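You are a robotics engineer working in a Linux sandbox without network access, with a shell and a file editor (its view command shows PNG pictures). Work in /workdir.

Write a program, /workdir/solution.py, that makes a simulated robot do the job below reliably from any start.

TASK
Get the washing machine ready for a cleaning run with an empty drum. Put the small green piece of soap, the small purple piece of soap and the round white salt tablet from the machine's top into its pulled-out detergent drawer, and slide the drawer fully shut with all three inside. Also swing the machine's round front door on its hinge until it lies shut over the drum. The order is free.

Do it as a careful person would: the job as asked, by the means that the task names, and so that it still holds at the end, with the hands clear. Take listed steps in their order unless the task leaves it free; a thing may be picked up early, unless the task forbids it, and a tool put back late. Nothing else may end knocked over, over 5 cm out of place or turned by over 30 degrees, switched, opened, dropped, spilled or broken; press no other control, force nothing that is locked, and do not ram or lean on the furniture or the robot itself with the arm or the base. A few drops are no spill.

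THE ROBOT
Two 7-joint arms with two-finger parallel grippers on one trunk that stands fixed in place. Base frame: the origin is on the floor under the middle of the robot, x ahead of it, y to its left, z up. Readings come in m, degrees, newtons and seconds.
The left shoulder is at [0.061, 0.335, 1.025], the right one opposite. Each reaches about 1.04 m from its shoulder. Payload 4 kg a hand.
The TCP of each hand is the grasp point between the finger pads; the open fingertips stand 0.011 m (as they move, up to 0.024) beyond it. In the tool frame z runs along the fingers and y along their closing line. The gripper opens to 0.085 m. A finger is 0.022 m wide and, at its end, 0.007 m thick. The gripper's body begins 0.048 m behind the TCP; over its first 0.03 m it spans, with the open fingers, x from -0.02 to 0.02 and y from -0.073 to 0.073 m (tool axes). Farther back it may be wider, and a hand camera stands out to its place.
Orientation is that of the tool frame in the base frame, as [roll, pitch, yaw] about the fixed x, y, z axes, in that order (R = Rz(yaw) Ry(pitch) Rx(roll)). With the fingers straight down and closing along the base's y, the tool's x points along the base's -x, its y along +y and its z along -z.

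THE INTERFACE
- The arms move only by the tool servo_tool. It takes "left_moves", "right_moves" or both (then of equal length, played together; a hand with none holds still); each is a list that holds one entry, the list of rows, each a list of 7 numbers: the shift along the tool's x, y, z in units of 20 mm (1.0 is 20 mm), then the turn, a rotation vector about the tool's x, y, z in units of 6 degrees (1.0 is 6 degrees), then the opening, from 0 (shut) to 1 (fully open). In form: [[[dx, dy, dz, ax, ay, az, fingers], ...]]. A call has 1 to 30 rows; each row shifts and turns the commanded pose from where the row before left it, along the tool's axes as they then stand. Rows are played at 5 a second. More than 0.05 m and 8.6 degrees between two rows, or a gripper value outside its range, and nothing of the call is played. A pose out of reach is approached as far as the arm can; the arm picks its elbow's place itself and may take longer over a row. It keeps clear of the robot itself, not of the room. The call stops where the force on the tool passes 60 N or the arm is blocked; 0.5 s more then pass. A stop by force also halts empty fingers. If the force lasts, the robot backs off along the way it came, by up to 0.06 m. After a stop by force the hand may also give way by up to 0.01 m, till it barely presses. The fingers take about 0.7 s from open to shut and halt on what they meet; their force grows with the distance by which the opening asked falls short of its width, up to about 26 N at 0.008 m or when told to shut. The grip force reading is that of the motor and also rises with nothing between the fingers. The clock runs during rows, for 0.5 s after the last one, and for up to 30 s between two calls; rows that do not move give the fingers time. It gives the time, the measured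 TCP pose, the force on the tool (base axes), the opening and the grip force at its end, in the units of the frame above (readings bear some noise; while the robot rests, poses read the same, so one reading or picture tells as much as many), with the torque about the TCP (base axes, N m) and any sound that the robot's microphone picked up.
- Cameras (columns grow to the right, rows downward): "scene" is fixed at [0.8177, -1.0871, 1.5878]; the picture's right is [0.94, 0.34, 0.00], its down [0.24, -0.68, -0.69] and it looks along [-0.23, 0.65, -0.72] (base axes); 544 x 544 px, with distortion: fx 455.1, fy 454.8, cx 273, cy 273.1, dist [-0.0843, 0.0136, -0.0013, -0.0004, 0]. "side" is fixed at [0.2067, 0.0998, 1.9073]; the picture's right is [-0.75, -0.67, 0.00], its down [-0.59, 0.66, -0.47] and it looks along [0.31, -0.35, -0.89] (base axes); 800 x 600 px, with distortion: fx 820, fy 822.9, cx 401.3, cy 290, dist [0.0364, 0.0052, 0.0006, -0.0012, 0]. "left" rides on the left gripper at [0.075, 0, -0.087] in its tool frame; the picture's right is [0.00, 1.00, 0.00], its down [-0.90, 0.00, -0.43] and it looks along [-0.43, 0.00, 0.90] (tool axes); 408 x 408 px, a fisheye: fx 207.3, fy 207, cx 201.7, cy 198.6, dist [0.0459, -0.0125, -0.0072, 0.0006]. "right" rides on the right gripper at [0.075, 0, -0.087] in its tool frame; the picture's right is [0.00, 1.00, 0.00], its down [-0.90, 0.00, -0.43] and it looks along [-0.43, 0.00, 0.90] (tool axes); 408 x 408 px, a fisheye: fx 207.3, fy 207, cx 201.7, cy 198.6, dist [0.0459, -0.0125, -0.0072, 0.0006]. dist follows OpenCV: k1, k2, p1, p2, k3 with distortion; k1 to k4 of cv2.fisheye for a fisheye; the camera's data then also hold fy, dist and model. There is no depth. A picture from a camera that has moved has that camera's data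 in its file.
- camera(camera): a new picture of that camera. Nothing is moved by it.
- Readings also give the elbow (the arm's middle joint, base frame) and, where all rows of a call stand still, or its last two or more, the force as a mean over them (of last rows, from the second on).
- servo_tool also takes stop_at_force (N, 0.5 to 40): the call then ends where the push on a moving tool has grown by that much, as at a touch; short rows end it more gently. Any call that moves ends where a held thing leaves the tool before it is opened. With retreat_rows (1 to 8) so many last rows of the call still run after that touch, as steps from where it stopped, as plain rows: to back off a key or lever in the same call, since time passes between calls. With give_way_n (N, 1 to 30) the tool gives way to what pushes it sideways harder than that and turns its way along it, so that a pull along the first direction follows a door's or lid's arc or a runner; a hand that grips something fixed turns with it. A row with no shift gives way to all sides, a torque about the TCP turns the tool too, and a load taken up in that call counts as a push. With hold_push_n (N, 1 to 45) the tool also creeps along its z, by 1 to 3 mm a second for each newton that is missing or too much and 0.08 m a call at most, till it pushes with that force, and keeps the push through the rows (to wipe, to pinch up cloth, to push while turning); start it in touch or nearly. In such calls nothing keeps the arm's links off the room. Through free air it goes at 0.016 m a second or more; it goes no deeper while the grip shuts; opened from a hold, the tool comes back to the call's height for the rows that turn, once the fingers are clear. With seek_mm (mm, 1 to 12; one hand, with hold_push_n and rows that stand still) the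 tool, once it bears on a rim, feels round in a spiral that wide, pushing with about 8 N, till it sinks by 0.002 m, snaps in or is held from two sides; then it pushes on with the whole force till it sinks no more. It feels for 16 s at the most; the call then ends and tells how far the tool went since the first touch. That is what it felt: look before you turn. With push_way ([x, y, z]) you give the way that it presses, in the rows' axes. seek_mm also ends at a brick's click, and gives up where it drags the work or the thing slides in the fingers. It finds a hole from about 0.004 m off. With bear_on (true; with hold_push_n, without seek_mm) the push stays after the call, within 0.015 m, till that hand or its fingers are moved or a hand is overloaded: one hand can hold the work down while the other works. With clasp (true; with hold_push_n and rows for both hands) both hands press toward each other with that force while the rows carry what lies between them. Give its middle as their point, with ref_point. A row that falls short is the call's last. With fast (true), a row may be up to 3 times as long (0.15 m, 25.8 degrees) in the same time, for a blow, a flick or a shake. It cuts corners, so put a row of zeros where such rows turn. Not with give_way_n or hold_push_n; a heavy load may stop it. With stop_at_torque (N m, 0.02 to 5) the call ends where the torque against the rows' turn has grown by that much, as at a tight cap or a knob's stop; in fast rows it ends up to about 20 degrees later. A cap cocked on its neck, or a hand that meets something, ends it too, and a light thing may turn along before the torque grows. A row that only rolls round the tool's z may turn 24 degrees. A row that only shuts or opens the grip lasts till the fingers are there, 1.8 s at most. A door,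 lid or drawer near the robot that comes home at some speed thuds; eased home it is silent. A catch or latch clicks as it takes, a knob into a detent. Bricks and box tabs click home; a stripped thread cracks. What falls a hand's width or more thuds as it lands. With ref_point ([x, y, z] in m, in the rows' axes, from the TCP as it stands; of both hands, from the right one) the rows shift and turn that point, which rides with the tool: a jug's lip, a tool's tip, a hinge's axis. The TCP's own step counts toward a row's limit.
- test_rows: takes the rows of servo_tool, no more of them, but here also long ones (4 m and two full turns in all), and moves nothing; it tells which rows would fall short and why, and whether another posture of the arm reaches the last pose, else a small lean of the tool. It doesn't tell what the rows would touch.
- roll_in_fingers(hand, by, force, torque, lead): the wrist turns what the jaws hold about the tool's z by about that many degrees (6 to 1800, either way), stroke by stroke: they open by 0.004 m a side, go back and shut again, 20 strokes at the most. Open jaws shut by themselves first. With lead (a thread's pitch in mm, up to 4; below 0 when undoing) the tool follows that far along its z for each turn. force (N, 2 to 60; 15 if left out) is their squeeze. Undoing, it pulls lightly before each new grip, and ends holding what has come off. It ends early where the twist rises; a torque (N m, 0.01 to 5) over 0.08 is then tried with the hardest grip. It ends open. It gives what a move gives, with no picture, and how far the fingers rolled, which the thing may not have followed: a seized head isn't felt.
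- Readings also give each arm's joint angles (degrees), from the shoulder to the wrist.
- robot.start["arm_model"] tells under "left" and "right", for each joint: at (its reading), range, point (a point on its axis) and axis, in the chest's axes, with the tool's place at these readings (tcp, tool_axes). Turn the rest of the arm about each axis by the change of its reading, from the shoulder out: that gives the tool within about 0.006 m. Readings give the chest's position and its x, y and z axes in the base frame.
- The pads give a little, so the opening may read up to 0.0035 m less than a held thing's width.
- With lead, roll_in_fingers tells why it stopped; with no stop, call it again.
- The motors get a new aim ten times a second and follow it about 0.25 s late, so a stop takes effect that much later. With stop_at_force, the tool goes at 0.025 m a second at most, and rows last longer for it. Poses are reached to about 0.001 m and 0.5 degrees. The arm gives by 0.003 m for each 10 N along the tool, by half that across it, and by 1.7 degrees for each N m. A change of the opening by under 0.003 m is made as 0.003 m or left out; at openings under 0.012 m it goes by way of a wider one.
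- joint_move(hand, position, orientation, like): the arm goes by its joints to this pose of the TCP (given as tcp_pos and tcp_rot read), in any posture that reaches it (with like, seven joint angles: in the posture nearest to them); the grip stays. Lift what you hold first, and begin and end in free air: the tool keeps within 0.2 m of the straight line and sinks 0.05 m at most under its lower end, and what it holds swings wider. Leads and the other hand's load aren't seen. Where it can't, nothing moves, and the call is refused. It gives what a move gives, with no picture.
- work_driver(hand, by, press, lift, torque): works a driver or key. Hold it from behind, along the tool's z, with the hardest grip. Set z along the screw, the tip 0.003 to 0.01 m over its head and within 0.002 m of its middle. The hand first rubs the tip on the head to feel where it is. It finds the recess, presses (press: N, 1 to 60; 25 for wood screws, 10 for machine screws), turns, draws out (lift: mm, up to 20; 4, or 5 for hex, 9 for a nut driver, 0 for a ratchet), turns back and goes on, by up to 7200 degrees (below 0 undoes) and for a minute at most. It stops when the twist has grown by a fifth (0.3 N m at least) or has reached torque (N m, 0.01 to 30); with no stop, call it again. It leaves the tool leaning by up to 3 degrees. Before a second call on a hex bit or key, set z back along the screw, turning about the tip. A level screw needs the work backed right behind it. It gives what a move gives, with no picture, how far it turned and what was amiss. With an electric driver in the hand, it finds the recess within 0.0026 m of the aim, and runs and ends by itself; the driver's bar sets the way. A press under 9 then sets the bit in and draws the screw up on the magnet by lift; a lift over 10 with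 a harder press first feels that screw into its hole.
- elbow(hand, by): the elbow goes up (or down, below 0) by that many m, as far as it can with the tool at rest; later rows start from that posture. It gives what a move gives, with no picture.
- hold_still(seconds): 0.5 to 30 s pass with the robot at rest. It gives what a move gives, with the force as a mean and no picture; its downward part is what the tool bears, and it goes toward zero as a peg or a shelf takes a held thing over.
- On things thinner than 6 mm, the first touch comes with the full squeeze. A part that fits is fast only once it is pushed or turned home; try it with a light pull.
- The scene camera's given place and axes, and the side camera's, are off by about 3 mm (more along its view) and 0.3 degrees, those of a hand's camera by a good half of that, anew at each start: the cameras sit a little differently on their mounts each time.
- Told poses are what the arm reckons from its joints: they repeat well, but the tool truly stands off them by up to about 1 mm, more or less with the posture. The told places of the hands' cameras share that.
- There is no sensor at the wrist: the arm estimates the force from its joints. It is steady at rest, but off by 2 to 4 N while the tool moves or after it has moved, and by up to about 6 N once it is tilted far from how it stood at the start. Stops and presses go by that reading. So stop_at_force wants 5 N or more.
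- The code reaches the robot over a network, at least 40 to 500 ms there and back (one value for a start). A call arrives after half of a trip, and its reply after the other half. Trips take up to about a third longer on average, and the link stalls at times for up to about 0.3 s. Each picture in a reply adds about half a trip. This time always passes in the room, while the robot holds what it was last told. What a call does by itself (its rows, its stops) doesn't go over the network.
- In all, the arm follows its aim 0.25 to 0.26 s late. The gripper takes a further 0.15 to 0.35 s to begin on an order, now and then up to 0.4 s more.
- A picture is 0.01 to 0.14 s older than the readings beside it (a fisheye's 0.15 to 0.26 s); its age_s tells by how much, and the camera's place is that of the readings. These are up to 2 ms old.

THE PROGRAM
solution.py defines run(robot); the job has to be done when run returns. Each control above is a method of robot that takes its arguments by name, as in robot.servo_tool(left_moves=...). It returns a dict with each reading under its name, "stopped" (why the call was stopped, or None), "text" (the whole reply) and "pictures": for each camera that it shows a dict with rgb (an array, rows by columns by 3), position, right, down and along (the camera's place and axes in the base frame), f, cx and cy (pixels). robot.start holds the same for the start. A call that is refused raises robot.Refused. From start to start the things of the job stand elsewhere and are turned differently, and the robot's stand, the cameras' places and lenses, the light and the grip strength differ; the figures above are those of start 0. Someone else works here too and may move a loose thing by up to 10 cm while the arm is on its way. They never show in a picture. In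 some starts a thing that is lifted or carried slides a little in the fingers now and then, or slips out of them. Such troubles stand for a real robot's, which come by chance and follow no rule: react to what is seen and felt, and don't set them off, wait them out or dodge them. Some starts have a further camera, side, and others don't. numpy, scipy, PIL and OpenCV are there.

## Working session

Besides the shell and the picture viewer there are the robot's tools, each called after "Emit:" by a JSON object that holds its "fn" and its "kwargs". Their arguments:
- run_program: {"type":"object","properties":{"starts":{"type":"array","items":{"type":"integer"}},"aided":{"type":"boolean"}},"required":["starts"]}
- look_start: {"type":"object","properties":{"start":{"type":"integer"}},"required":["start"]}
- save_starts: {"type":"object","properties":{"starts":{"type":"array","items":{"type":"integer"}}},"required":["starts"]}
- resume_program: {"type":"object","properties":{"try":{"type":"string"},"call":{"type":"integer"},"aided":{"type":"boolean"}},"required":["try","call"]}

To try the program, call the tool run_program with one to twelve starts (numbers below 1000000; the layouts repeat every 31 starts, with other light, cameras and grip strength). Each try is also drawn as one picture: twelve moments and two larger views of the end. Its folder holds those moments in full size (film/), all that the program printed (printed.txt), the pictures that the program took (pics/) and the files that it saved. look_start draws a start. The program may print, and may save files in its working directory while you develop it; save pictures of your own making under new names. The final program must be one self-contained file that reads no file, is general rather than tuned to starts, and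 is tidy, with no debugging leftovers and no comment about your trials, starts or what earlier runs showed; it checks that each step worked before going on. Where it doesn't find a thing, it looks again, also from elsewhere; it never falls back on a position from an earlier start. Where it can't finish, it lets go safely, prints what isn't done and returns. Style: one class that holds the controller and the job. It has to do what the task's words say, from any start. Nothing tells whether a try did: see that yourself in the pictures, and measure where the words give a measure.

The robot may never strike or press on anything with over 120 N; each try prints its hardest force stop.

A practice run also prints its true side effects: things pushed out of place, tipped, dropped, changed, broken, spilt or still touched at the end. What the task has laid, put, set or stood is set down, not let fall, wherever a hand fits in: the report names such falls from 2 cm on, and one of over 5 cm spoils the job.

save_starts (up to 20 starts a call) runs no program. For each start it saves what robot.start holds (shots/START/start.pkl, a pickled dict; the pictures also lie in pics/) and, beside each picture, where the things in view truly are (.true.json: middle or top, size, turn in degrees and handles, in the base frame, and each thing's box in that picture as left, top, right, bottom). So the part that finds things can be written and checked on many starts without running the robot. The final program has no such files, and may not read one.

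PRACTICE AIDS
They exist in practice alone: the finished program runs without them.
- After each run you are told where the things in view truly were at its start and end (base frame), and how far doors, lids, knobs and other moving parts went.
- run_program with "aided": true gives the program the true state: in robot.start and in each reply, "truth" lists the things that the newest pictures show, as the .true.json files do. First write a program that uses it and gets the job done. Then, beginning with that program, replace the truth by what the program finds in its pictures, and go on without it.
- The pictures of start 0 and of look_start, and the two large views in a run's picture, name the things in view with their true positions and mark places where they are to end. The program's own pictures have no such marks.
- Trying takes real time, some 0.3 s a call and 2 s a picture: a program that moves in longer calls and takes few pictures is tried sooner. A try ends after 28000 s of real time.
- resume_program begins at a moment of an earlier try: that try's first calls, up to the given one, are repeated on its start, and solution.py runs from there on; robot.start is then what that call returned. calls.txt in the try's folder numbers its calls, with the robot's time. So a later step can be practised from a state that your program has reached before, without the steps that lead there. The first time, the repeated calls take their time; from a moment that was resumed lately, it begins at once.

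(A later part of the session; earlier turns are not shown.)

```bash
cd /workdir/dev; sed -n 420,830p new.py
```

```text
    def find(self, picture, name, area, level):
        """Looks for a thing that lies in the area at that level. Gives a score and the place."""
        if name == TABLET:
            return self.find_tablet(picture, area, level)
        return self.find_soap(picture, name, area, level)

    def trace_cord(self, picture):
        """Follows the cord over the top from front to back. Gives it as balls (u, w, z, radius)."""
        cell = 0.002
        colours, valid, grid = self.overhead(picture, self.widen(GROOVE, -0.02) + [[0, -0.06], [0, 0.03]],
                                             TOP + 0.004, cell)
        edges = abs(ndimage.gaussian_filter(colours.mean(2), (3, 0.7), (0, 1))) * ndimage.minimum_filter(valid, 15)
        totals = ndimage.gaussian_filter1d(np.tanh(edges / 0.05), 2.5, 1)
        for row in range(1, len(totals)):
            totals[row] += ndimage.grey_dilation(totals[row - 1], structure=np.array([-0.05, 0, -0.05]))
        column, balls = totals[-1].argmax(), []
        for row in reversed(range(len(totals))):
            low = max(column - 1, 0)
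            column = low + totals[row, low:column + 2].argmax()
            balls.append([*grid[row, column], TOP + 0.005, 0.007])
        return np.array(balls[::3])

    def survey_top(self):
        """Finds the cord and the things that are not in the drawer, from as many views as it takes."""
        self.on_top = {}
        scores = {name: LIKELY for name in SIZES if name not in self.in_drawer}
        self.opening = FULL_GAP
        self.take_posture(HOME, HOME_JOINTS)
        for view in TOP_VIEWS:
            if view != HOME:
                self.travel(np.array(view))
            picture = self.look()
            if view == HOME:
                self.cord = self.trace_cord(picture)
            for name in scores:
                score, place = self.find(picture, name, TOP_AREA, TOP)
                if score > scores[name]:
                    scores[name], self.on_top[name] = score, place
            if min(scores.values()) > SURE:
                break

    def measure_drawer(self):
        """Looks down on the drawer and notes how far it is out. Gives the picture."""
        self.opening = FULL_GAP
        for view in DRAWER_VIEWS:
            self.go(view)
            picture = self.look()
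            self.drawer_out, score = self.best_outline(picture, self.drawer_outline, np.arange(-0.004, 0.22, 0.001))
            if score > 0.3:
                return picture
        raise RuntimeError("the drawer was not found")

    def survey_drawer(self):
        """Notes what lies in the drawer. If a thing that should be there is not seen, it looks from elsewhere."""
        picture = self.measure_drawer()
        area = self.widen([[TRAY_SIDES[0], TRAY_FRONT - self.drawer_out], [TRAY_SIDES[1], FRONT + 0.012]], -0.004)
        seen = {}
        for view in DRAWER_VIEWS:
            if view != DRAWER_VIEWS[0]:
                self.go(view)
                picture = self.look()
            for name in SIZES:
                score, place = self.find(picture, name, area, TRAY_FLOOR)
                if score > (CONFIRMED if name in self.in_drawer else SURE):
                    seen[name] = place
            if seen.keys() >= self.in_drawer.keys():
                break
        self.in_drawer = seen

    def measure_door(self):
        """Looks down on the door and gives its angle."""
        self.opening = FULL_GAP
        for shift in ((0, 0, 0, 0, 0), (0.08, -0.03, -0.05, 0, 0)):
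            self.go(np.add(FRONT_VIEW, shift))
            angle, score = self.best_outline(self.look(), self.door_outline, np.arange(-2, 100, 0.5))
            if score > 0.6:
                return angle
        raise RuntimeError("the door was not found")

    # ---------------------------------------------------------------- planning over the top

    def hand_balls(self, gap):
        """The hand as balls (x, y, z, radius) in the tool's frame."""
        half, tip = gap / 2, self.fingertip(gap)
        side = [(x, half + 0.0035, tip - z, 0.004) for x in (-0.008, 0, 0.008) for z in (0.003, 0.012, 0.024)]
        side += [(x, y, z, 0.009) for x in (-0.01, 0.01)
                 for y, z in ((half + 0.024, tip - 0.051), (0.06, -0.072), (0.06, -0.087))]
        side += [(-0.05, 0.012, -0.093, 0.012), (0.075, 0.033, -0.155, 0.02), (0.087, 0.005, -0.10, 0.02)]
        stem = [(0, 0, -z, radius) for z, radius in
                ((0.11, 0.04), (0.15, 0.04), (0.20, 0.042), (0.25, 0.046), (HAND_LENGTH, 0.058))]
        return np.vstack([side, np.multiply(side, [1, -1, 1, 1]), stem])

    def clutter(self, but):
        """The cord and the other things on the top as balls."""
        balls = [self.cord]
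        for name, (u, w, yaw) in self.on_top.items():
            if name != but:
                inner = np.array(SIZES[name]) / 2 - 0.007
                offsets = [self.turn(yaw) @ (inner * [a, b, 0]) for a in (-1, 0, 1) for b in (-1, 0, 1)]
                balls.append([[*(offset + [u, w, TOP + 0.007]), 0.008] for offset in offsets])
        return np.vstack(balls)

    def margins(self, pose, gap, clutter=None):
        """How far a pose stays from the arm's full stretch, from the surroundings and from clutter."""
        balls, axes = self.hand_balls(gap), self.attitude(*pose[3:])
        wrist = pose[:3] - HAND_LENGTH * axes[:, 2]
        arm = self.to_machine(SHOULDER) - wrist
        back = arm * [1, 1, 0] / np.linalg.norm(arm[:2])
        middles = np.vstack([pose[:3] + balls[:, :3] @ axes.T, wrist + 0.07 * back, wrist + 0.14 * back])[:, None]
        radii = np.append(balls[:, 3], [0.05, 0.05])[:, None]
        outside = np.maximum(SURROUNDINGS[:, 0] - middles, middles - SURROUNDINGS[:, 1])
        room = (np.linalg.norm(outside.clip(0), axis=2) + outside.max(2).clip(None, 0) - radii).min()
        things = np.inf
        if clutter is not None:
            things = (np.linalg.norm(middles - clutter[:, :3], axis=2) - radii - clutter[:, 3]).min()
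        return np.array([MAX_STRETCH - np.linalg.norm(arm), room, things])

    def pinch_pose(self, place, level, heading, tilt, width):
        """The pose at which the pads' low corners pinch a thing, just clear of what it lies on."""
        cos, sin = np.cos(np.radians(tilt)), np.sin(np.radians(tilt))
        tip, slope, middle_height = self.fingertip(width), max(sin / cos, 1e-6), 0.008
        ahead = min(middle_height / slope, 2 * PAD_HALF_WIDTH / cos - middle_height * slope)
        offset = tip * sin - PAD_HALF_WIDTH * cos + (ahead - middle_height * slope) / 2
        u, w = place[:2] - offset * self.turn(heading)[:2, 0]
        return np.array([u, w, level + tip * cos + PAD_HALF_WIDTH * sin + 0.0015, heading, tilt])

    def above(self, pose, distance):
        """The pose drawn back, halfway between straight up and along the fingers."""
        way = np.array([0, 0, 1]) - self.attitude(*pose[3:])[:, 2]
        return pose + [*(distance * way / np.linalg.norm(way)), 0, 0]

    def plan_grasp(self, name, prefer=None):
        """The pose and opening of the most upright grasp that is in reach and clear of all."""
        place, (length, width, _) = self.on_top[name], SIZES[name]
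        clutter = self.clutter(name)
        du, dw = place[:2] - self.to_machine(SHOULDER)[:2]
        bearing = np.degrees(np.arctan2(dw, du))
        grasps = []
        for heading in np.arange(place[2] % 7.5 - 52.5, 150, 7.5):
            skew, across, span = 0, width, width
            if name != TABLET:
                cos, sin = abs(self.turn(heading - place[2])[:2, 0])
                skew = np.degrees(np.arcsin(min(cos, sin)))
                across, span = length if sin > cos else width, length * sin + width * cos
            for tilt in (0, UPRIGHT_TILT, 20, 28, 35, 42, 48, 54):
                pose = self.pinch_pose(place, TOP, heading, tilt, across)
                cost = tilt / 60 + (tilt > UPRIGHT_TILT) + skew / 12 + 22 * (across - width) + abs(heading - bearing) / 300
                if prefer is not None:
                    cost += np.linalg.norm(pose[3:] - prefer[3:]) / 60
                for play, penalty in ((0.022, 0.0), (0.015, 0.3)):
                    reach, room, things = np.minimum(*(self.margins(p, span + play, clutter)
                                                       for p in (pose, self.above(pose, 0.06))))
                    if reach < 0:
                        break
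                    penalty += 40 * max(0, 0.023 - reach) + 300 * max(0, 0.008 - things)
                    penalty += 100 * max(0, 0.025 - room) + 600 * max(0, 0.008 - room)
                    grasps.append((cost + penalty, pose, span + play))
        if not grasps:
            raise RuntimeError(f"the {name} is out of reach")
        return min(grasps, key=lambda grasp: grasp[0])[1:]

    def route(self, goal):
        """A way over the top that keeps off the surroundings: straight, or by its open front part."""
        start = self.pose()
        gap = max(self.gap(), self.opening)
        middle = [0.12, 0.10, max(start[2], goal[2])]
        needed = np.minimum(self.margins(start, gap), self.margins(goal, gap)).clip(None, [0, 0.03, 0]) - 0.002
        routes = []
        for stops in ([], [[*middle, 60, max(start[4], goal[4]) / 2]], [[*middle, *start[3:]], [*middle, *goal[3:]]]):
            poses = np.array([start, *stops, goal])
            path = np.linspace(poses[:-1], poses[1:], 12).reshape(-1, 5)
            worst = np.min([self.margins(pose, gap) for pose in path], axis=0)
            routes.append(((needed - worst).clip(0).sum(), poses[1:]))
        return min(routes, key=lambda route: route[0])[1]

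    def travel(self, goal):
        self.go(*self.route(goal))

    # ---------------------------------------------------------------- handling the things

    def holding(self):
        return self.gap() > 0.01

    def carry(self, *poses, **options):
        """Moves the held thing, and makes sure that it is still held. False if stopped by a touch."""
        arrived = self.move(*poses, **options)
        if not arrived:
            self.state = self.robot.hold_still(seconds=1.0)
        if not self.holding():
            raise RuntimeError("the thing slipped out of the fingers")
        if not arrived and not options:
            raise RuntimeError("the hand was stopped while carrying")
        return arrived

    def line_up(self, name):
        """Brings the open fingers over a thing and looks at it from there. Gives the grasp's pose."""
        pose, self.opening = self.plan_grasp(name)
        for _ in range(4):
            self.travel(self.above(pose, 0.06))
            expected = self.on_top[name][:2]
            score, place = self.find(self.look(), name, self.widen([expected, expected], 0.035), TOP)
            if score < CONFIRMED:
                self.ruled_out[name].append(expected)
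                raise RuntimeError(f"the {name} is not where it was seen")
            self.on_top[name], last = place, pose
            pose, self.opening = self.plan_grasp(name, prefer=last)
            if np.linalg.norm(pose[:3] - last[:3]) < 0.012 and np.linalg.norm(pose[3:] - last[3:]) < 20:
                return pose
        raise RuntimeError(f"the {name} could not be lined up with")

    def pick_up(self, name):
        pose = self.line_up(name)
        self.go(self.above(pose, 0.035))
        self.move(pose, step=0.005, stop_at_force=8)
        if self.pose()[2] > pose[2] + 0.004:
            raise RuntimeError(f"a finger came down on something beside the {name}")
        opening = self.opening
        self.set_fingers(0.0)
        if self.gap() < SIZES[name][1] - 0.004:
            self.set_fingers(opening)
            raise RuntimeError(f"the fingers did not get hold of the {name}")
        pose = self.pose()
        self.held = Grip(pose[2] - TOP, pose[4], self.on_top.pop(name)[2] - pose[3])
        self.carry(pose + [0, 0, CARRY_HEIGHT, 0, 0])

    def resting_pose(self, place, level, heading):
        """The pose at which the held thing rests on a level surface as it lay before."""
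        pose = self.pinch_pose(np.asarray(place), level, heading, self.held.tilt, self.gap())
        pose[2] = level + self.held.height
        return pose

    def lower(self, pose):
        """Lowers the held thing until it touches. Gives how far above the pose that was."""
        self.carry(pose - [0, 0, 0.001, 0, 0], step=0.005, stop_at_force=6)
        return self.pose()[2] - pose[2]

    def release(self):
        self.set_fingers(min(self.gap() + 0.011, FULL_GAP))
        self.held = None

    def bring_near(self, name):
        """Sets the held thing down on a free spot near the robot, where it can be gripped upright."""
        clutter = self.clutter(name)
        spots = np.array([(u, w) for u in np.arange(0.0, 0.33, 0.02) for w in np.arange(0.10, 0.21, 0.02)])
        free = np.linalg.norm(spots[:, None] - clutter[:, :2], axis=2).min(1)
        spot = spots[np.argmax(10 * free.clip(None, 0.07) - np.linalg.norm(spots - [0.06, 0.12], axis=1))]
        pose = self.resting_pose(spot, TOP, 62)
        self.carry(*self.route(pose + [0, 0, CARRY_HEIGHT, 0, 0]))
        self.lower(pose)
        self.on_top[name] = np.array([*spot, pose[3] + self.held.yaw])
        self.release()
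        self.go(self.above(self.pose(), 0.06))

    def put_in_drawer(self, name):
        """Sets the held thing down on the drawer's floor, as far as can be from what lies there."""
        slots = np.linspace(TRAY_SIDES[1] - 0.035, TRAY_SIDES[0] + 0.035, 25)
        taken = [place[0] for place in self.in_drawer.values()] + [-1.0]
        slot = slots[abs(slots[:, None] - taken).min(1).argmax()]
        w = (TRAY_FRONT - self.drawer_out + FRONT) / 2 - 0.004
        height = self.pose()[2]
        pose = self.resting_pose((slot, w), TRAY_FLOOR, 0)
        self.carry(*self.route(np.array([pose[0] + 0.01, 0.08, height, *pose[3:]])))
        self.in_drawer[name] = np.array([slot, w, self.held.yaw])
        for attempt in range(3):
            self.carry([*pose[:2], height, *pose[3:]], pose + [0, 0, TRAY_RIM - TRAY_FLOOR + 0.015, 0, 0])
            if self.lower(pose) < 0.018:
                self.release()
                self.go([*self.pose()[:2], TOP + 0.08, *pose[3:]])
                return
            self.carry(self.pose() + [0, 0, 0.02, 0, 0])
            pose[0] += (np.mean(TRAY_SIDES) - pose[0]) / 3
            pose[1] += (-0.004, 0.008, 0.0)[attempt]
        raise RuntimeError("the hand does not go down into the drawer")

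    def recover(self):
        """After a mishap: sets down what is held, and lifts the hand clear."""
        pose = self.pose()
        if self.held is not None and self.holding():
            safe = np.array([*pose[:2].clip(*self.widen(GROOVE, -0.02)), TOP + self.held.height, *pose[3:]])
            height = safe[2] + CARRY_HEIGHT
            self.move([*pose[:2], height, *pose[3:]], [*safe[:2], height, *safe[3:]])
            self.move(safe, step=0.005, stop_at_force=6)
            self.release()
            pose = self.pose()
        self.held = None
        if pose[1] > FRONT + 0.03:
            self.move(self.above(pose, 0.06) if pose[2] < TOP + 0.1 else pose)
            self.move(*self.route(np.array(HOME)))
        else:
            clear = [pose[0], min(pose[1], -0.06)]
            self.move([*clear, *pose[2:]], [*clear, max(pose[2], TOP + 0.08), *pose[3:]])

    # ---------------------------------------------------------------- the job

    def load_one(self):
        """Puts the nearest thing into the drawer. One that can't be gripped upright is brought near first."""
        self.survey_top()
        if not self.on_top:
            self.ruled_out = {name: [] for name in SIZES}
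            raise RuntimeError("nothing is seen on the machine's top")
        shoulder = self.to_machine(SHOULDER)[:2]
        name = min(self.on_top, key=lambda name: np.linalg.norm(self.on_top[name][:2] - shoulder))
        for _ in range(3):
            self.pick_up(name)
            if self.held.tilt < UPRIGHT_TILT + 3:
                return self.put_in_drawer(name)
            self.bring_near(name)
        raise RuntimeError(f"the {name} could not be gripped upright")

    def load_drawer(self):
        """Loads one thing after another until all are seen in the drawer."""
        for _ in range(16):
            self.survey_drawer()
            if len(self.in_drawer) == len(SIZES):
                return True
            if self.drawer_out < 0.135:
                raise RuntimeError("the drawer is not out far enough for the hand")
            self.attempt(self.load_one)
        self.survey_drawer()
        return len(self.in_drawer) == len(SIZES)

    def fingertip_pose(self, point, heading, lean):
        """The pose that puts the shut fingertips' edge at a point, the hand leaning back from it."""
        edge = self.attitude(heading, -lean) @ [-PAD_HALF_WIDTH, 0, self.fingertip(0.0)]
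        return np.array([*(point - edge), heading, -lean])

    def shut_drawer(self):
        """Pushes the drawer's front home, the last part slowly, and looks whether it stays."""
        def pushing(out):
            return self.fingertip_pose([0.07, PANEL_FACE - out, PANEL_TOP - 0.028], -90, np.interp(out, [0, 0.15], [18, 0]))

        self.measure_drawer()
        self.take_posture(FRONT_VIEW, FRONT_JOINTS)
        self.opening = 0.0
        before = pushing(self.drawer_out + 0.03)
        self.go([*before[:2], FRONT_VIEW[2], *before[3:]], before + [0, 0, 0.04, 0, 0])
        self.ease_down(before)
        self.move(pushing(0.016), step=0.01, stop_at_force=12)
        touched = not self.move(pushing(-0.012), step=0.001, stop_at_force=12)
        home = touched and self.pose()[1] > pushing(0.009)[1]
        back = self.pose() - [0, 0.05, 0, 0, 0]
        self.go(back, [*back[:2], TOP + 0.08, *back[3:]])
        self.measure_drawer()
        return home and self.drawer_out < 0.012

    def shut_door(self):
        """Pushes the door round its hinge by its upper rim until it latches, and looks whether it stays."""
        def pushing(angle, off):
            along, outward = self.door_axes(angle)
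            point = 0.32 * along + (DOOR_FACE + off) * outward + [0, 0, DOOR_HEIGHT + 0.15]
            return self.fingertip_pose(point, -90 - 0.75 * angle, np.interp(angle, [15, 55], [30, 0]))

        self.take_posture(FRONT_VIEW, FRONT_JOINTS)
        angle = self.measure_door()
        self.opening = 0.0
        before = pushing(angle, 0.035)
        self.go(before + [0, -0.04 * (angle < 30), 0.13, 0, 0], before + [0, 0, 0.085, 0, 0])
        self.ease_down(before)
        if self.move(*(pushing(a, -0.005) for a in np.linspace(angle, min(angle, 4), 15)), stop_at_force=15):
            self.move(pushing(-3, -0.005), step=0.002, stop_at_force=18)
        touched = self.state["stopped"] is not None
        home = "click" in self.state["text"] or touched and self.pose()[1] > pushing(0, 0.004)[1]
        heading = self.pose()[3]
        back = self.pose() + [*(0.06 * self.turn(heading)[:, 0]), 0, 0]
        self.go(back, back + [0, -0.03, 0.15, 0, 0])
        return self.measure_door() < 2 and home

    def attempt(self, step):
        """Runs a step. If it fails, tells why and makes the hand safe."""
        try:
            return step()
        except (RuntimeError, self.robot.Refused) as error:
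            print(f"{step.__name__}: {error}")
            self.recover()
            return False

    def run(self):
        loaded = drawer_shut = door_shut = False
        try:
            first_pictures = [self.prepare(picture, camera) for camera, picture in self.state["pictures"].items()
                              if camera != "left"]
            self.park_left_arm()
            self.locate_machine(first_pictures)
            loaded = self.attempt(self.load_drawer)
            drawer_shut = loaded and any(self.attempt(self.shut_drawer) for _ in range(3))
            door_shut = any(self.attempt(self.shut_door) for _ in range(3))
        except (RuntimeError, self.robot.Refused) as error:
            print(f"Stopped: {error}")
        undone = [f"the {name} is not in the drawer" for name in SIZES if name not in self.in_drawer]
        undone += [f"the {part} is not shut" for part, shut in (("drawer", drawer_shut), ("door", door_shut)) if not shut]
        print("Not done: " + "; ".join(undone) if undone else "Done.")


def run(robot):
    WashingMachineJob(robot).run()
```

Emit:
{"fn": "run_program", "kwargs": {"starts": [187,188,191,193,196,197,198,202,204,205,206,207]}}

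```text
start 187: the program ran to its end; ended at 216 s after 112 calls; force stops 0; side effects: none; picture: runs/012_start187/film.png
truly, at the start (base frame, m): salt tablet middle [0.767, -0.071, 0.858], turned -12.0 degrees; detergent drawer top [0.519, -0.269, 0.72], turned -45.0 degrees; soap end middle [0.734, 0.064, 0.857], turned -174.0 degrees; soap end middle [0.679, -0.201, 0.857], turned -24.0 degrees; detergent drawer middle [0.506, -0.281, 0.748], slid to 0.15 (shut 0.0, open 0.16); washing machine door middle [0.483, -0.422, 0.44], turned to 60.0 degrees (shut 0.0, open 150.0); iron plug middle [0.581, 0.268, 0.948], turned -135.0 degrees; washing machine cord middle [0.872, -0.12, 0.83]
truly, at the end (base frame, m): salt tablet middle [0.582, -0.135, 0.728], turned -79.0 degrees; soap end middle [0.616, -0.169, 0.727], turned 135.0 degrees; soap end middle [0.648, -0.202, 0.727], turned -45.0 degrees; detergent drawer middle [0.612, -0.175, 0.748], slid to -0.0 (shut 0.0, open 0.16); washing machine door middle [0.696, -0.35, 0.44], turned to -0.0 degrees (shut 0.0, open 150.0); washing machine programme dial middle [0.717, -0.396, 0.765], turned to -0.0 degrees (shut 0.0, open 315.0); washing machine plug middle [0.65, -0.338, 0.685], turned -149.0 degrees; washing machine temperature button middle [0.792, -0.462, 0.752], slid to -0.0 (shut 0.0, open 0.003); iron plug middle [0.581, 0.268, 0.948], turned -135.0 degrees; washing machine start button middle [0.859, -0.527, 0.742], slid to -0.0 (shut 0.0, open 0.003)
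truly, parts that move: detergent drawer slides from 0 (shut) to 160 (open) mm: 150 at the start, -0 to 150 on the way, -0 at the end; washing machine door turns from 0 (shut) to 150 (open) degrees: 60 at the start, -0 to 60 on the way, -0 at the end; washing machine programme dial turns from 0 (shut) to 315 (open) degrees: -0 at the start, -0 to -0 on the way, -0 at the end; washing machine temperature button slides from 0 (shut) to 3 (open) mm: -0 at the start, -0 to -0 on the way, -0 at the end; washing machine start button slides from 0 (shut) to 3 (open) mm: -0 at the start, -0 to -0 on the way, -0 at the end; washer tap turns from 0 (shut) to 170 (open) degrees: -0 at the start, -0 to -0 on the way, -0 at the end; washing machine drum turns from 0 (shut) to 360 (open) degrees: 0 at the start, 0 to 0 on the way, 0 at the end
load_one: the green soap is not where it was seen
Done.

start 188: the program ran to its end; ended at 206 s after 98 calls; force stops 0; side effects: none; picture: runs/012_start188/film.png
truly, at the start (base frame, m): salt tablet middle [0.511, -0.144, 0.858], turned 80.0 degrees; detergent drawer top [0.448, -0.269, 0.72], turned -45.0 degrees; soap end middle [0.621, -0.182, 0.857], turned -123.0 degrees; soap end middle [0.668, 0.026, 0.857], turned 51.0 degrees; detergent drawer middle [0.436, -0.281, 0.748], slid to 0.15 (shut 0.0, open 0.16); washing machine door middle [0.412, -0.422, 0.44], turned to 60.0 degrees (shut 0.0, open 150.0); iron plug middle [0.51, 0.268, 0.948], turned -135.0 degrees; washing machine programme dial middle [0.646, -0.396, 0.765], turned to -0.0 degrees (shut 0.0, open 315.0); washing machine temperature button middle [0.721, -0.462, 0.752], slid to -0.0 (shut 0.0, open 0.003); washing machine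 start button middle [0.788, -0.527, 0.742], slid to -0.0 (shut 0.0, open 0.003)
truly, at the end (base frame, m): salt tablet middle [0.579, -0.205, 0.728], turned 13.0 degrees; soap end middle [0.513, -0.139, 0.727], turned 135.0 degrees; soap end middle [0.546, -0.171, 0.727], turned -45.0 degrees; detergent drawer middle [0.542, -0.175, 0.748], slid to -0.0 (shut 0.0, open 0.16); washing machine door middle [0.625, -0.35, 0.44], turned to -0.0 degrees (shut 0.0, open 150.0); iron plug middle [0.51, 0.268, 0.948], turned -135.0 degrees; washing machine programme dial middle [0.646, -0.396, 0.765], turned to -0.0 degrees (shut 0.0, open 315.0); washing machine plug middle [0.579, -0.338, 0.685], turned -149.0 degrees; washing machine temperature button middle [0.721, -0.462, 0.752], slid to -0.0 (shut 0.0, open 0.003); washing machine start button middle [0.788, -0.527, 0.742], slid to -0.0 (shut 0.0, open 0.003)
truly, parts that move: detergent drawer slides from 0 (shut) to 160 (open) mm: 150 at the start, -0 to 150.6 on the way, -0 at the end; washing machine door turns from 0 (shut) to 150 (open) degrees: 60 at the start, -0 to 60 on the way, -0 at the end; washing machine programme dial turns from 0 (shut) to 315 (open) degrees: -0 at the start, -0 to -0 on the way, -0 at the end; washing machine temperature button slides from 0 (shut) to 3 (open) mm: -0 at the start, -0 to -0 on the way, -0 at the end; washing machine start button slides from 0 (shut) to 3 (open) mm: -0 at the start, -0 to -0 on the way, -0 at the end; washer tap turns from 0 (shut) to 170 (open) degrees: -0 at the start, -0 to -0 on the way, -0 at the end; washing machine drum turns from 0 (shut) to 360 (open) degrees: 0 at the start, 0 to 0 on the way, 0 at the end
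Done.

start 191: the program ran to its end; ended at 184 s after 99 calls; force stops 0; side effects: none; picture: runs/012_start191/film.png
truly, at the start (base frame, m): salt tablet middle [0.643, -0.137, 0.858], turned 170.0 degrees; detergent drawer top [0.519, -0.269, 0.72], turned -45.0 degrees; soap end middle [0.635, -0.014, 0.857], turned 122.0 degrees; soap end middle [0.826, 0.002, 0.857], turned -69.0 degrees; detergent drawer middle [0.506, -0.281, 0.748], slid to 0.15 (shut 0.0, open 0.16); washing machine door middle [0.483, -0.422, 0.44], turned to 60.0 degrees (shut 0.0, open 150.0); iron plug middle [0.581, 0.268, 0.948], turned -135.0 degrees
truly, at the end (base frame, m): salt tablet middle [0.65, -0.205, 0.728], turned 102.0 degrees; soap end middle [0.582, -0.135, 0.727], turned 44.0 degrees; soap end middle [0.618, -0.17, 0.727], turned -136.0 degrees; detergent drawer middle [0.612, -0.175, 0.748], slid to -0.0 (shut 0.0, open 0.16); washing machine door middle [0.696, -0.35, 0.44], turned to -0.0 degrees (shut 0.0, open 150.0); washing machine programme dial middle [0.717, -0.396, 0.765], turned to -0.0 degrees (shut 0.0, open 315.0); washing machine plug middle [0.65, -0.338, 0.685], turned -149.0 degrees; iron plug middle [0.581, 0.268, 0.948], turned -135.0 degrees; washing machine temperature button middle [0.792, -0.462, 0.752], slid to -0.0 (shut 0.0, open 0.003); washing machine start button middle [0.859, -0.527, 0.742], slid to -0.0 (shut 0.0, open 0.003)
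truly, parts that move: detergent drawer slides from 0 (shut) to 160 (open) mm: 150 at the start, -0 to 153.5 on the way, -0 at the end; washing machine door turns from 0 (shut) to 150 (open) degrees: 60 at the start, -0 to 60 on the way, -0 at the end; washing machine programme dial turns from 0 (shut) to 315 (open) degrees: -0 at the start, -0 to -0 on the way, -0 at the end; washing machine temperature button slides from 0 (shut) to 3 (open) mm: -0 at the start, -0 to -0 on the way, -0 at the end; washing machine start button slides from 0 (shut) to 3 (open) mm: -0 at the start, -0 to -0 on the way, -0 at the end; washer tap turns from 0 (shut) to 170 (open) degrees: -0 at the start, -0 to -0 on the way, -0 at the end; washing machine drum turns from 0 (shut) to 360 (open) degrees: 0 at the start, 0 to 0 on the way, 0 at the end
Done.

start 193: the program ran to its end; ended at 190 s after 101 calls; force stops 0; side effects: none; picture: runs/012_start193/film.png
truly, at the start (base frame, m): salt tablet middle [0.656, -0.086, 0.858], turned 69.0 degrees; detergent drawer top [0.519, -0.269, 0.72], turned -45.0 degrees; soap end middle [0.682, -0.207, 0.857], turned 99.0 degrees; soap end middle [0.868, 0.048, 0.857], turned -2.0 degrees; detergent drawer middle [0.506, -0.281, 0.748], slid to 0.15 (shut 0.0, open 0.16); washing machine door middle [0.483, -0.422, 0.44], turned to 60.0 degrees (shut 0.0, open 150.0); iron plug middle [0.581, 0.268, 0.948], turned -135.0 degrees; washing machine programme dial middle [0.717, -0.396, 0.765], turned to -0.0 degrees (shut 0.0, open 315.0)
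truly, at the end (base frame, m): salt tablet middle [0.584, -0.134, 0.728], turned 0.0 degrees; soap end middle [0.65, -0.202, 0.727], turned -45.0 degrees; soap end middle [0.617, -0.167, 0.727], turned -45.0 degrees; detergent drawer middle [0.612, -0.175, 0.748], slid to -0.0 (shut 0.0, open 0.16); washing machine door middle [0.696, -0.35, 0.44], turned to -0.0 degrees (shut 0.0, open 150.0); iron plug middle [0.581, 0.268, 0.948], turned -135.0 degrees; washing machine programme dial middle [0.717, -0.396, 0.765], turned to -0.0 degrees (shut 0.0, open 315.0); washing machine plug middle [0.65, -0.338, 0.685], turned -149.0 degrees; washing machine temperature button middle [0.792, -0.462, 0.752], slid to -0.0 (shut 0.0, open 0.003); washing machine start button middle [0.859, -0.527, 0.742], slid to -0.0 (shut 0.0, open 0.003)
truly, parts that move: detergent drawer slides from 0 (shut) to 160 (open) mm: 150 at the start, -0 to 150 on the way, -0 at the end; washing machine door turns from 0 (shut) to 150 (open) degrees: 60 at the start, -0 to 60 on the way, -0 at the end; washing machine programme dial turns from 0 (shut) to 315 (open) degrees: -0 at the start, -0 to -0 on the way, -0 at the end; washing machine temperature button slides from 0 (shut) to 3 (open) mm: -0 at the start, -0 to -0 on the way, -0 at the end; washing machine start button slides from 0 (shut) to 3 (open) mm: -0 at the start, -0 to -0 on the way, -0 at the end; washing machine drum turns from 0 (shut) to 360 (open) degrees: 0 at the start, 0 to 0 on the way, 0 at the end
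Done.

start 196: the program ran to its end; ended at 220 s after 101 calls; force stops 0; side effects: none; picture: runs/012_start196/film.png
truly, at the start (base frame, m): salt tablet middle [0.711, -0.071, 0.858], turned 72.0 degrees; detergent drawer top [0.448, -0.269, 0.72], turned -45.0 degrees; soap end middle [0.791, 0.094, 0.857], turned 149.0 degrees; soap end middle [0.729, -0.275, 0.857], turned 102.0 degrees; detergent drawer middle [0.436, -0.281, 0.748], slid to 0.15 (shut 0.0, open 0.16); washing machine door middle [0.412, -0.422, 0.44], turned to 60.0 degrees (shut 0.0, open 150.0); iron plug middle [0.51, 0.268, 0.948], turned -135.0 degrees; washing machine programme dial middle [0.646, -0.396, 0.765], turned to -0.0 degrees (shut 0.0, open 315.0); washing machine temperature button middle [0.721, -0.462, 0.752], slid to -0.0 (shut 0.0, open 0.003)
truly, at the end (base frame, m): salt tablet middle [0.515, -0.137, 0.728], turned 3.0 degrees; soap end middle [0.545, -0.169, 0.727], turned 135.0 degrees; soap end middle [0.579, -0.203, 0.727], turned 136.0 degrees; detergent drawer middle [0.542, -0.175, 0.748], slid to -0.0 (shut 0.0, open 0.16); washing machine door middle [0.625, -0.35, 0.44], turned to -0.0 degrees (shut 0.0, open 150.0); washing machine programme dial middle [0.646, -0.396, 0.765], turned to -0.0 degrees (shut 0.0, open 315.0); iron plug middle [0.51, 0.268, 0.948], turned -135.0 degrees; washing machine plug middle [0.579, -0.338, 0.685], turned -149.0 degrees; washing machine temperature button middle [0.721, -0.462, 0.752], slid to -0.0 (shut 0.0, open 0.003); washing machine start button middle [0.788, -0.527, 0.742], slid to -0.0 (shut 0.0, open 0.003)
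truly, parts that move: detergent drawer slides from 0 (shut) to 160 (open) mm: 150 at the start, -0 to 150 on the way, -0 at the end; washing machine door turns from 0 (shut) to 150 (open) degrees: 60 at the start, -0 to 60 on the way, -0 at the end; washing machine programme dial turns from 0 (shut) to 315 (open) degrees: -0 at the start, -0 to -0 on the way, -0 at the end; washing machine temperature button slides from 0 (shut) to 3 (open) mm: -0 at the start, -0 to -0 on the way, -0 at the end; washing machine start button slides from 0 (shut) to 3 (open) mm: -0 at the start, -0 to -0 on the way, -0 at the end; washer tap turns from 0 (shut) to 170 (open) degrees: -0 at the start, -0 to -0 on the way, -0 at the end; washing machine drum turns from 0 (shut) to 360 (open) degrees: 0 at the start, 0 to 0 on the way, 0 at the end
Done.

start 197: the program ran to its end; ended at 208 s after 99 calls; force stops 0; side effects: none; picture: runs/012_start197/film.png
truly, at the start (base frame, m): salt tablet middle [0.692, -0.11, 0.858], turned 157.0 degrees; detergent drawer top [0.448, -0.269, 0.72], turned -45.0 degrees; soap end middle [0.868, 0.106, 0.857], turned -135.0 degrees; soap end middle [0.661, -0.067, 0.857], turned -65.0 degrees; detergent drawer middle [0.436, -0.281, 0.748], slid to 0.15 (shut 0.0, open 0.16); washing machine door middle [0.412, -0.422, 0.44], turned to 60.0 degrees (shut 0.0, open 150.0); iron plug middle [0.51, 0.268, 0.948], turned -135.0 degrees; washing machine programme dial middle [0.646, -0.396, 0.765], turned to -0.0 degrees (shut 0.0, open 315.0); washing machine temperature button middle [0.721, -0.462, 0.752], slid to -0.0 (shut 0.0, open 0.003); washing machine start button middle [0.788, -0.527, 0.742], slid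 to -0.0 (shut 0.0, open 0.003); washing machine plug middle [0.579, -0.338, 0.685], turned -149.0 degrees
truly, at the end (base frame, m): salt tablet middle [0.514, -0.135, 0.728], turned 90.0 degrees; soap end middle [0.548, -0.166, 0.727], turned 135.0 degrees; soap end middle [0.582, -0.203, 0.727], turned -45.0 degrees; detergent drawer middle [0.542, -0.175, 0.748], slid to -0.0 (shut 0.0, open 0.16); washing machine door middle [0.625, -0.35, 0.44], turned to -0.0 degrees (shut 0.0, open 150.0); washing machine programme dial middle [0.646, -0.396, 0.765], turned to -0.0 degrees (shut 0.0, open 315.0); iron plug middle [0.51, 0.268, 0.948], turned -135.0 degrees; washing machine plug middle [0.579, -0.338, 0.685], turned -149.0 degrees; washing machine temperature button middle [0.721, -0.462, 0.752], slid to -0.0 (shut 0.0, open 0.003); washing machine start button middle [0.788, -0.527, 0.742], slid to -0.0 (shut 0.0, open 0.003)
truly, parts that move: detergent drawer slides from 0 (shut) to 160 (open) mm: 150 at the start, -0 to 150 on the way, -0 at the end; washing machine door turns from 0 (shut) to 150 (open) degrees: 60 at the start, -0 to 60 on the way, -0 at the end; washing machine programme dial turns from 0 (shut) to 315 (open) degrees: -0 at the start, -0 to -0 on the way, -0 at the end; washing machine temperature button slides from 0 (shut) to 3 (open) mm: -0 at the start, -0 to -0 on the way, -0 at the end; washing machine start button slides from 0 (shut) to 3 (open) mm: -0 at the start, -0 to -0 on the way, -0 at the end; washing machine drum turns from 0 (shut) to 360 (open) degrees: 0 at the start, 0 to 0 on the way, 0 at the end
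Done.

start 198: the program ran to its end; ended at 222 s after 101 calls; force stops 0; side effects: none; picture: runs/012_start198/film.png
truly, at the start (base frame, m): salt tablet middle [0.727, -0.254, 0.858], turned 58.0 degrees; detergent drawer top [0.448, -0.269, 0.72], turned -45.0 degrees; soap end middle [0.898, -0.123, 0.857], turned -5.0 degrees; soap end middle [0.793, -0.269, 0.857], turned -149.0 degrees; detergent drawer middle [0.436, -0.281, 0.748], slid to 0.15 (shut 0.0, open 0.16); washing machine door middle [0.412, -0.422, 0.44], turned to 60.0 degrees (shut 0.0, open 150.0); iron plug middle [0.51, 0.268, 0.948], turned -135.0 degrees; washing machine programme dial middle [0.646, -0.396, 0.765], turned to -0.0 degrees (shut 0.0, open 315.0)
truly, at the end (base frame, m): salt tablet middle [0.581, -0.203, 0.728], turned 67.0 degrees; soap end middle [0.547, -0.165, 0.727], turned -45.0 degrees; soap end middle [0.512, -0.132, 0.727], turned 135.0 degrees; detergent drawer middle [0.542, -0.175, 0.748], slid to -0.0 (shut 0.0, open 0.16); washing machine door middle [0.625, -0.35, 0.44], turned to -0.0 degrees (shut 0.0, open 150.0); washing machine programme dial middle [0.646, -0.396, 0.765], turned to -0.0 degrees (shut 0.0, open 315.0); iron plug middle [0.51, 0.268, 0.948], turned -135.0 degrees; washing machine plug middle [0.579, -0.338, 0.685], turned -149.0 degrees; washing machine temperature button middle [0.721, -0.462, 0.752], slid to -0.0 (shut 0.0, open 0.003); washing machine start button middle [0.788, -0.527, 0.742], slid to -0.0 (shut 0.0, open 0.003)
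truly, parts that move: detergent drawer slides from 0 (shut) to 160 (open) mm: 150 at the start, -0 to 150 on the way, -0 at the end; washing machine door turns from 0 (shut) to 150 (open) degrees: 60 at the start, -0 to 60 on the way, -0 at the end; washing machine programme dial turns from 0 (shut) to 315 (open) degrees: -0 at the start, -0 to -0 on the way, -0 at the end; washing machine temperature button slides from 0 (shut) to 3 (open) mm: -0 at the start, -0 to -0 on the way, -0 at the end; washing machine start button slides from 0 (shut) to 3 (open) mm: -0 at the start, -0 to -0 on the way, -0 at the end; washer tap turns from 0 (shut) to 170 (open) degrees: -0 at the start, -0 to -0 on the way, -0 at the end; washing machine drum turns from 0 (shut) to 360 (open) degrees: 0 at the start, 0 to 0 on the way, 0 at the end
Done.

start 202: the program ran to its end; ended at 167 s after 87 calls; force stops 0; side effects: none; picture: runs/012_start202/film.png
truly, at the start (base frame, m): salt tablet middle [0.665, -0.129, 0.858], turned 130.0 degrees; detergent drawer top [0.484, -0.233, 0.72], turned -45.0 degrees; soap end middle [0.705, -0.073, 0.857], turned 134.0 degrees; soap end middle [0.68, 0.008, 0.857], turned 62.0 degrees; detergent drawer middle [0.471, -0.246, 0.748], slid to 0.15 (shut 0.0, open 0.16); washing machine door middle [0.447, -0.387, 0.44], turned to 60.0 degrees (shut 0.0, open 150.0); iron plug middle [0.546, 0.303, 0.948], turned -135.0 degrees
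truly, at the end (base frame, m): salt tablet middle [0.616, -0.168, 0.728], turned 63.0 degrees; soap end middle [0.547, -0.1, 0.727], turned 135.0 degrees; soap end middle [0.583, -0.135, 0.727], turned -45.0 degrees; detergent drawer middle [0.577, -0.14, 0.748], slid to -0.0 (shut 0.0, open 0.16); washing machine door middle [0.66, -0.314, 0.44], turned to -0.0 degrees (shut 0.0, open 150.0); washing machine programme dial middle [0.681, -0.361, 0.765], turned to -0.0 degrees (shut 0.0, open 315.0); iron plug middle [0.546, 0.303, 0.948], turned -135.0 degrees; washing machine plug middle [0.614, -0.303, 0.685], turned -149.0 degrees; washing machine temperature button middle [0.757, -0.427, 0.752], slid to -0.0 (shut 0.0, open 0.003); washing machine start button middle [0.823, -0.492, 0.742], slid to -0.0 (shut 0.0, open 0.003)
truly, parts that move: detergent drawer slides from 0 (shut) to 160 (open) mm: 150 at the start, -0 to 150 on the way, -0 at the end; washing machine door turns from 0 (shut) to 150 (open) degrees: 60 at the start, -0 to 60 on the way, -0 at the end; washing machine programme dial turns from 0 (shut) to 315 (open) degrees: -0 at the start, -0 to -0 on the way, -0 at the end; washing machine temperature button slides from 0 (shut) to 3 (open) mm: -0 at the start, -0 to -0 on the way, -0 at the end; washing machine start button slides from 0 (shut) to 3 (open) mm: -0 at the start, -0 to -0 on the way, -0 at the end; washing machine drum turns from 0 (shut) to 360 (open) degrees: 0 at the start, 0 to 0 on the way, 0 at the end
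Done.

start 204: the program ran to its end; ended at 250 s after 118 calls; force stops 0; side effects: none; picture: runs/012_start204/film.png
truly, at the start (base frame, m): salt tablet middle [0.686, -0.039, 0.858], turned 79.0 degrees; detergent drawer top [0.484, -0.233, 0.72], turned -45.0 degrees; soap end middle [0.607, 0.001, 0.857], turned 103.0 degrees; soap end middle [0.571, -0.112, 0.857], turned -151.0 degrees; detergent drawer middle [0.471, -0.246, 0.748], slid to 0.15 (shut 0.0, open 0.16); washing machine door middle [0.447, -0.387, 0.44], turned to 60.0 degrees (shut 0.0, open 150.0); iron plug middle [0.546, 0.303, 0.948], turned -135.0 degrees
truly, at the end (base frame, m): salt tablet middle [0.579, -0.129, 0.728], turned 12.0 degrees; soap end middle [0.544, -0.094, 0.727], turned 135.0 degrees; soap end middle [0.612, -0.162, 0.727], turned 135.0 degrees; detergent drawer middle [0.577, -0.14, 0.748], slid to -0.0 (shut 0.0, open 0.16); washing machine door middle [0.66, -0.314, 0.44], turned to -0.0 degrees (shut 0.0, open 150.0); washing machine programme dial middle [0.681, -0.361, 0.765], turned to -0.0 degrees (shut 0.0, open 315.0); washing machine plug middle [0.614, -0.303, 0.685], turned -149.0 degrees; iron plug middle [0.546, 0.303, 0.948], turned -135.0 degrees; washing machine temperature button middle [0.757, -0.427, 0.752], slid to -0.0 (shut 0.0, open 0.003); washing machine start button middle [0.823, -0.492, 0.742], slid to -0.0 (shut 0.0, open 0.003)
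truly, parts that move: detergent drawer slides from 0 (shut) to 160 (open) mm: 150 at the start, -0 to 150 on the way, -0 at the end; washing machine door turns from 0 (shut) to 150 (open) degrees: 60 at the start, -0 to 60 on the way, -0 at the end; washing machine programme dial turns from 0 (shut) to 315 (open) degrees: -0 at the start, -0 to -0 on the way, -0 at the end; washing machine temperature button slides from 0 (shut) to 3 (open) mm: -0 at the start, -0 to -0 on the way, -0 at the end; washing machine start button slides from 0 (shut) to 3 (open) mm: -0 at the start, -0 to -0 on the way, -0 at the end; washing machine drum turns from 0 (shut) to 360 (open) degrees: 0 at the start, 0 to 0 on the way, 0 at the end
load_one: the fingers did not get hold of the purple soap
Done.

start 205: the program ran to its end; ended at 227 s after 107 calls; force stops 0; side effects: none; picture: runs/012_start205/film.png
truly, at the start (base frame, m): salt tablet middle [0.585, -0.066, 0.858], turned -49.0 degrees; detergent drawer top [0.448, -0.269, 0.72], turned -45.0 degrees; soap end middle [0.471, -0.126, 0.857], turned -52.0 degrees; soap end middle [0.978, -0.104, 0.857], turned 131.0 degrees; detergent drawer middle [0.436, -0.281, 0.748], slid to 0.15 (shut 0.0, open 0.16); washing machine door middle [0.412, -0.422, 0.44], turned to 60.0 degrees (shut 0.0, open 150.0); iron plug middle [0.51, 0.268, 0.948], turned -135.0 degrees; washing machine programme dial middle [0.646, -0.396, 0.765], turned to -0.0 degrees (shut 0.0, open 315.0)
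truly, at the end (base frame, m): salt tablet middle [0.513, -0.134, 0.728], turned -124.0 degrees; soap end middle [0.579, -0.202, 0.727], turned -45.0 degrees; soap end middle [0.545, -0.169, 0.727], turned 44.0 degrees; detergent drawer middle [0.542, -0.175, 0.748], slid to -0.0 (shut 0.0, open 0.16); washing machine door middle [0.625, -0.35, 0.44], turned to -0.0 degrees (shut 0.0, open 150.0); iron plug middle [0.51, 0.268, 0.948], turned -135.0 degrees; washing machine programme dial middle [0.646, -0.396, 0.765], turned to -0.0 degrees (shut 0.0, open 315.0); washing machine plug middle [0.579, -0.338, 0.685], turned -149.0 degrees; washing machine temperature button middle [0.721, -0.462, 0.752], slid to -0.0 (shut 0.0, open 0.003); washing machine start button middle [0.788, -0.527, 0.742], slid to -0.0 (shut 0.0, open 0.003)
truly, parts that move: detergent drawer slides from 0 (shut) to 160 (open) mm: 150 at the start, -0 to 150 on the way, -0 at the end; washing machine door turns from 0 (shut) to 150 (open) degrees: 60 at the start, -0 to 60 on the way, -0 at the end; washing machine programme dial turns from 0 (shut) to 315 (open) degrees: -0 at the start, -0 to -0 on the way, -0 at the end; washing machine temperature button slides from 0 (shut) to 3 (open) mm: -0 at the start, -0 to -0 on the way, -0 at the end; washer tap turns from 0 (shut) to 170 (open) degrees: -0 at the start, -0 to -0 on the way, -0 at the end; washing machine start button slides from 0 (shut) to 3 (open) mm: -0 at the start, -0 to -0 on the way, -0 at the end; washing machine drum turns from 0 (shut) to 360 (open) degrees: 0 at the start, 0 to 0 on the way, 0 at the end
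Done.

start 206: the program ran to its end; ended at 188 s after 98 calls; force stops 0; side effects: none; picture: runs/012_start206/film.png
truly, at the start (base frame, m): salt tablet middle [0.702, -0.042, 0.858], turned -14.0 degrees; detergent drawer top [0.519, -0.269, 0.72], turned -45.0 degrees; soap end middle [0.755, -0.336, 0.857], turned 28.0 degrees; soap end middle [0.834, -0.329, 0.857], turned 34.0 degrees; detergent drawer middle [0.506, -0.281, 0.748], slid to 0.15 (shut 0.0, open 0.16); washing machine door middle [0.483, -0.422, 0.44], turned to 60.0 degrees (shut 0.0, open 150.0); iron plug middle [0.581, 0.268, 0.948], turned -135.0 degrees
truly, at the end (base frame, m): salt tablet middle [0.582, -0.128, 0.728], turned -73.0 degrees; soap end middle [0.649, -0.196, 0.727], turned -45.0 degrees; soap end middle [0.614, -0.161, 0.727], turned -45.0 degrees; detergent drawer middle [0.612, -0.175, 0.748], slid to -0.0 (shut 0.0, open 0.16); washing machine door middle [0.696, -0.35, 0.44], turned to -0.0 degrees (shut 0.0, open 150.0); washing machine programme dial middle [0.717, -0.396, 0.765], turned to -0.0 degrees (shut 0.0, open 315.0); washing machine plug middle [0.65, -0.338, 0.685], turned -149.0 degrees; iron plug middle [0.581, 0.268, 0.948], turned -135.0 degrees; washing machine temperature button middle [0.792, -0.462, 0.752], slid to -0.0 (shut 0.0, open 0.003); washing machine start button middle [0.859, -0.527, 0.742], slid to -0.0 (shut 0.0, open 0.003)
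truly, parts that move: detergent drawer slides from 0 (shut) to 160 (open) mm: 150 at the start, -0 to 150 on the way, -0 at the end; washing machine door turns from 0 (shut) to 150 (open) degrees: 60 at the start, -0 to 60 on the way, -0 at the end; washing machine programme dial turns from 0 (shut) to 315 (open) degrees: -0 at the start, -0 to -0 on the way, -0 at the end; washing machine temperature button slides from 0 (shut) to 3 (open) mm: -0 at the start, -0 to -0 on the way, -0 at the end; washing machine start button slides from 0 (shut) to 3 (open) mm: -0 at the start, -0 to -0 on the way, -0 at the end; washing machine drum turns from 0 (shut) to 360 (open) degrees: 0 at the start, 0 to 0 on the way, 0 at the end
Done.

start 207: the program ran to its end; ended at 227 s after 114 calls; force stops 0; side effects: none; picture: runs/012_start207/film.png
truly, at the start (base frame, m): salt tablet middle [0.703, -0.103, 0.858], turned 141.0 degrees; detergent drawer top [0.448, -0.269, 0.72], turned -45.0 degrees; soap end middle [0.822, -0.327, 0.857], turned -174.0 degrees; soap end middle [0.948, -0.141, 0.857], turned -176.0 degrees; detergent drawer middle [0.436, -0.281, 0.748], slid to 0.15 (shut 0.0, open 0.16); washing machine door middle [0.412, -0.422, 0.44], turned to 60.0 degrees (shut 0.0, open 150.0); iron plug middle [0.51, 0.268, 0.948], turned -135.0 degrees; washing machine programme dial middle [0.646, -0.396, 0.765], turned to -0.0 degrees (shut 0.0, open 315.0)
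truly, at the end (base frame, m): salt tablet middle [0.58, -0.204, 0.728], turned 73.0 degrees; soap end middle [0.512, -0.136, 0.727], turned 135.0 degrees; soap end middle [0.546, -0.171, 0.727], turned 135.0 degrees; detergent drawer middle [0.542, -0.175, 0.748], slid to -0.0 (shut 0.0, open 0.16); washing machine door middle [0.625, -0.35, 0.44], turned to -0.0 degrees (shut 0.0, open 150.0); washing machine programme dial middle [0.646, -0.396, 0.765], turned to -0.0 degrees (shut 0.0, open 315.0); iron plug middle [0.51, 0.268, 0.948], turned -135.0 degrees; washing machine plug middle [0.579, -0.338, 0.685], turned -149.0 degrees; washing machine temperature button middle [0.721, -0.462, 0.752], slid to -0.0 (shut 0.0, open 0.003); washing machine start button middle [0.788, -0.527, 0.742], slid to -0.0 (shut 0.0, open 0.003)
truly, parts that move: detergent drawer slides from 0 (shut) to 160 (open) mm: 150 at the start, -0 to 150.3 on the way, -0 at the end; washing machine door turns from 0 (shut) to 150 (open) degrees: 60 at the start, -0 to 60 on the way, -0 at the end; washing machine programme dial turns from 0 (shut) to 315 (open) degrees: -0 at the start, -0 to -0 on the way, -0 at the end; washing machine temperature button slides from 0 (shut) to 3 (open) mm: -0 at the start, -0 to -0 on the way, -0 at the end; washer tap turns from 0 (shut) to 170 (open) degrees: -0 at the start, -0 to -0 on the way, -0 at the end; washing machine start button slides from 0 (shut) to 3 (open) mm: -0 at the start, -0 to -0 on the way, -0 at the end; washing machine drum turns from 0 (shut) to 360 (open) degrees: 0 at the start, 0 to 0 on the way, 0 at the end
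Done.
```

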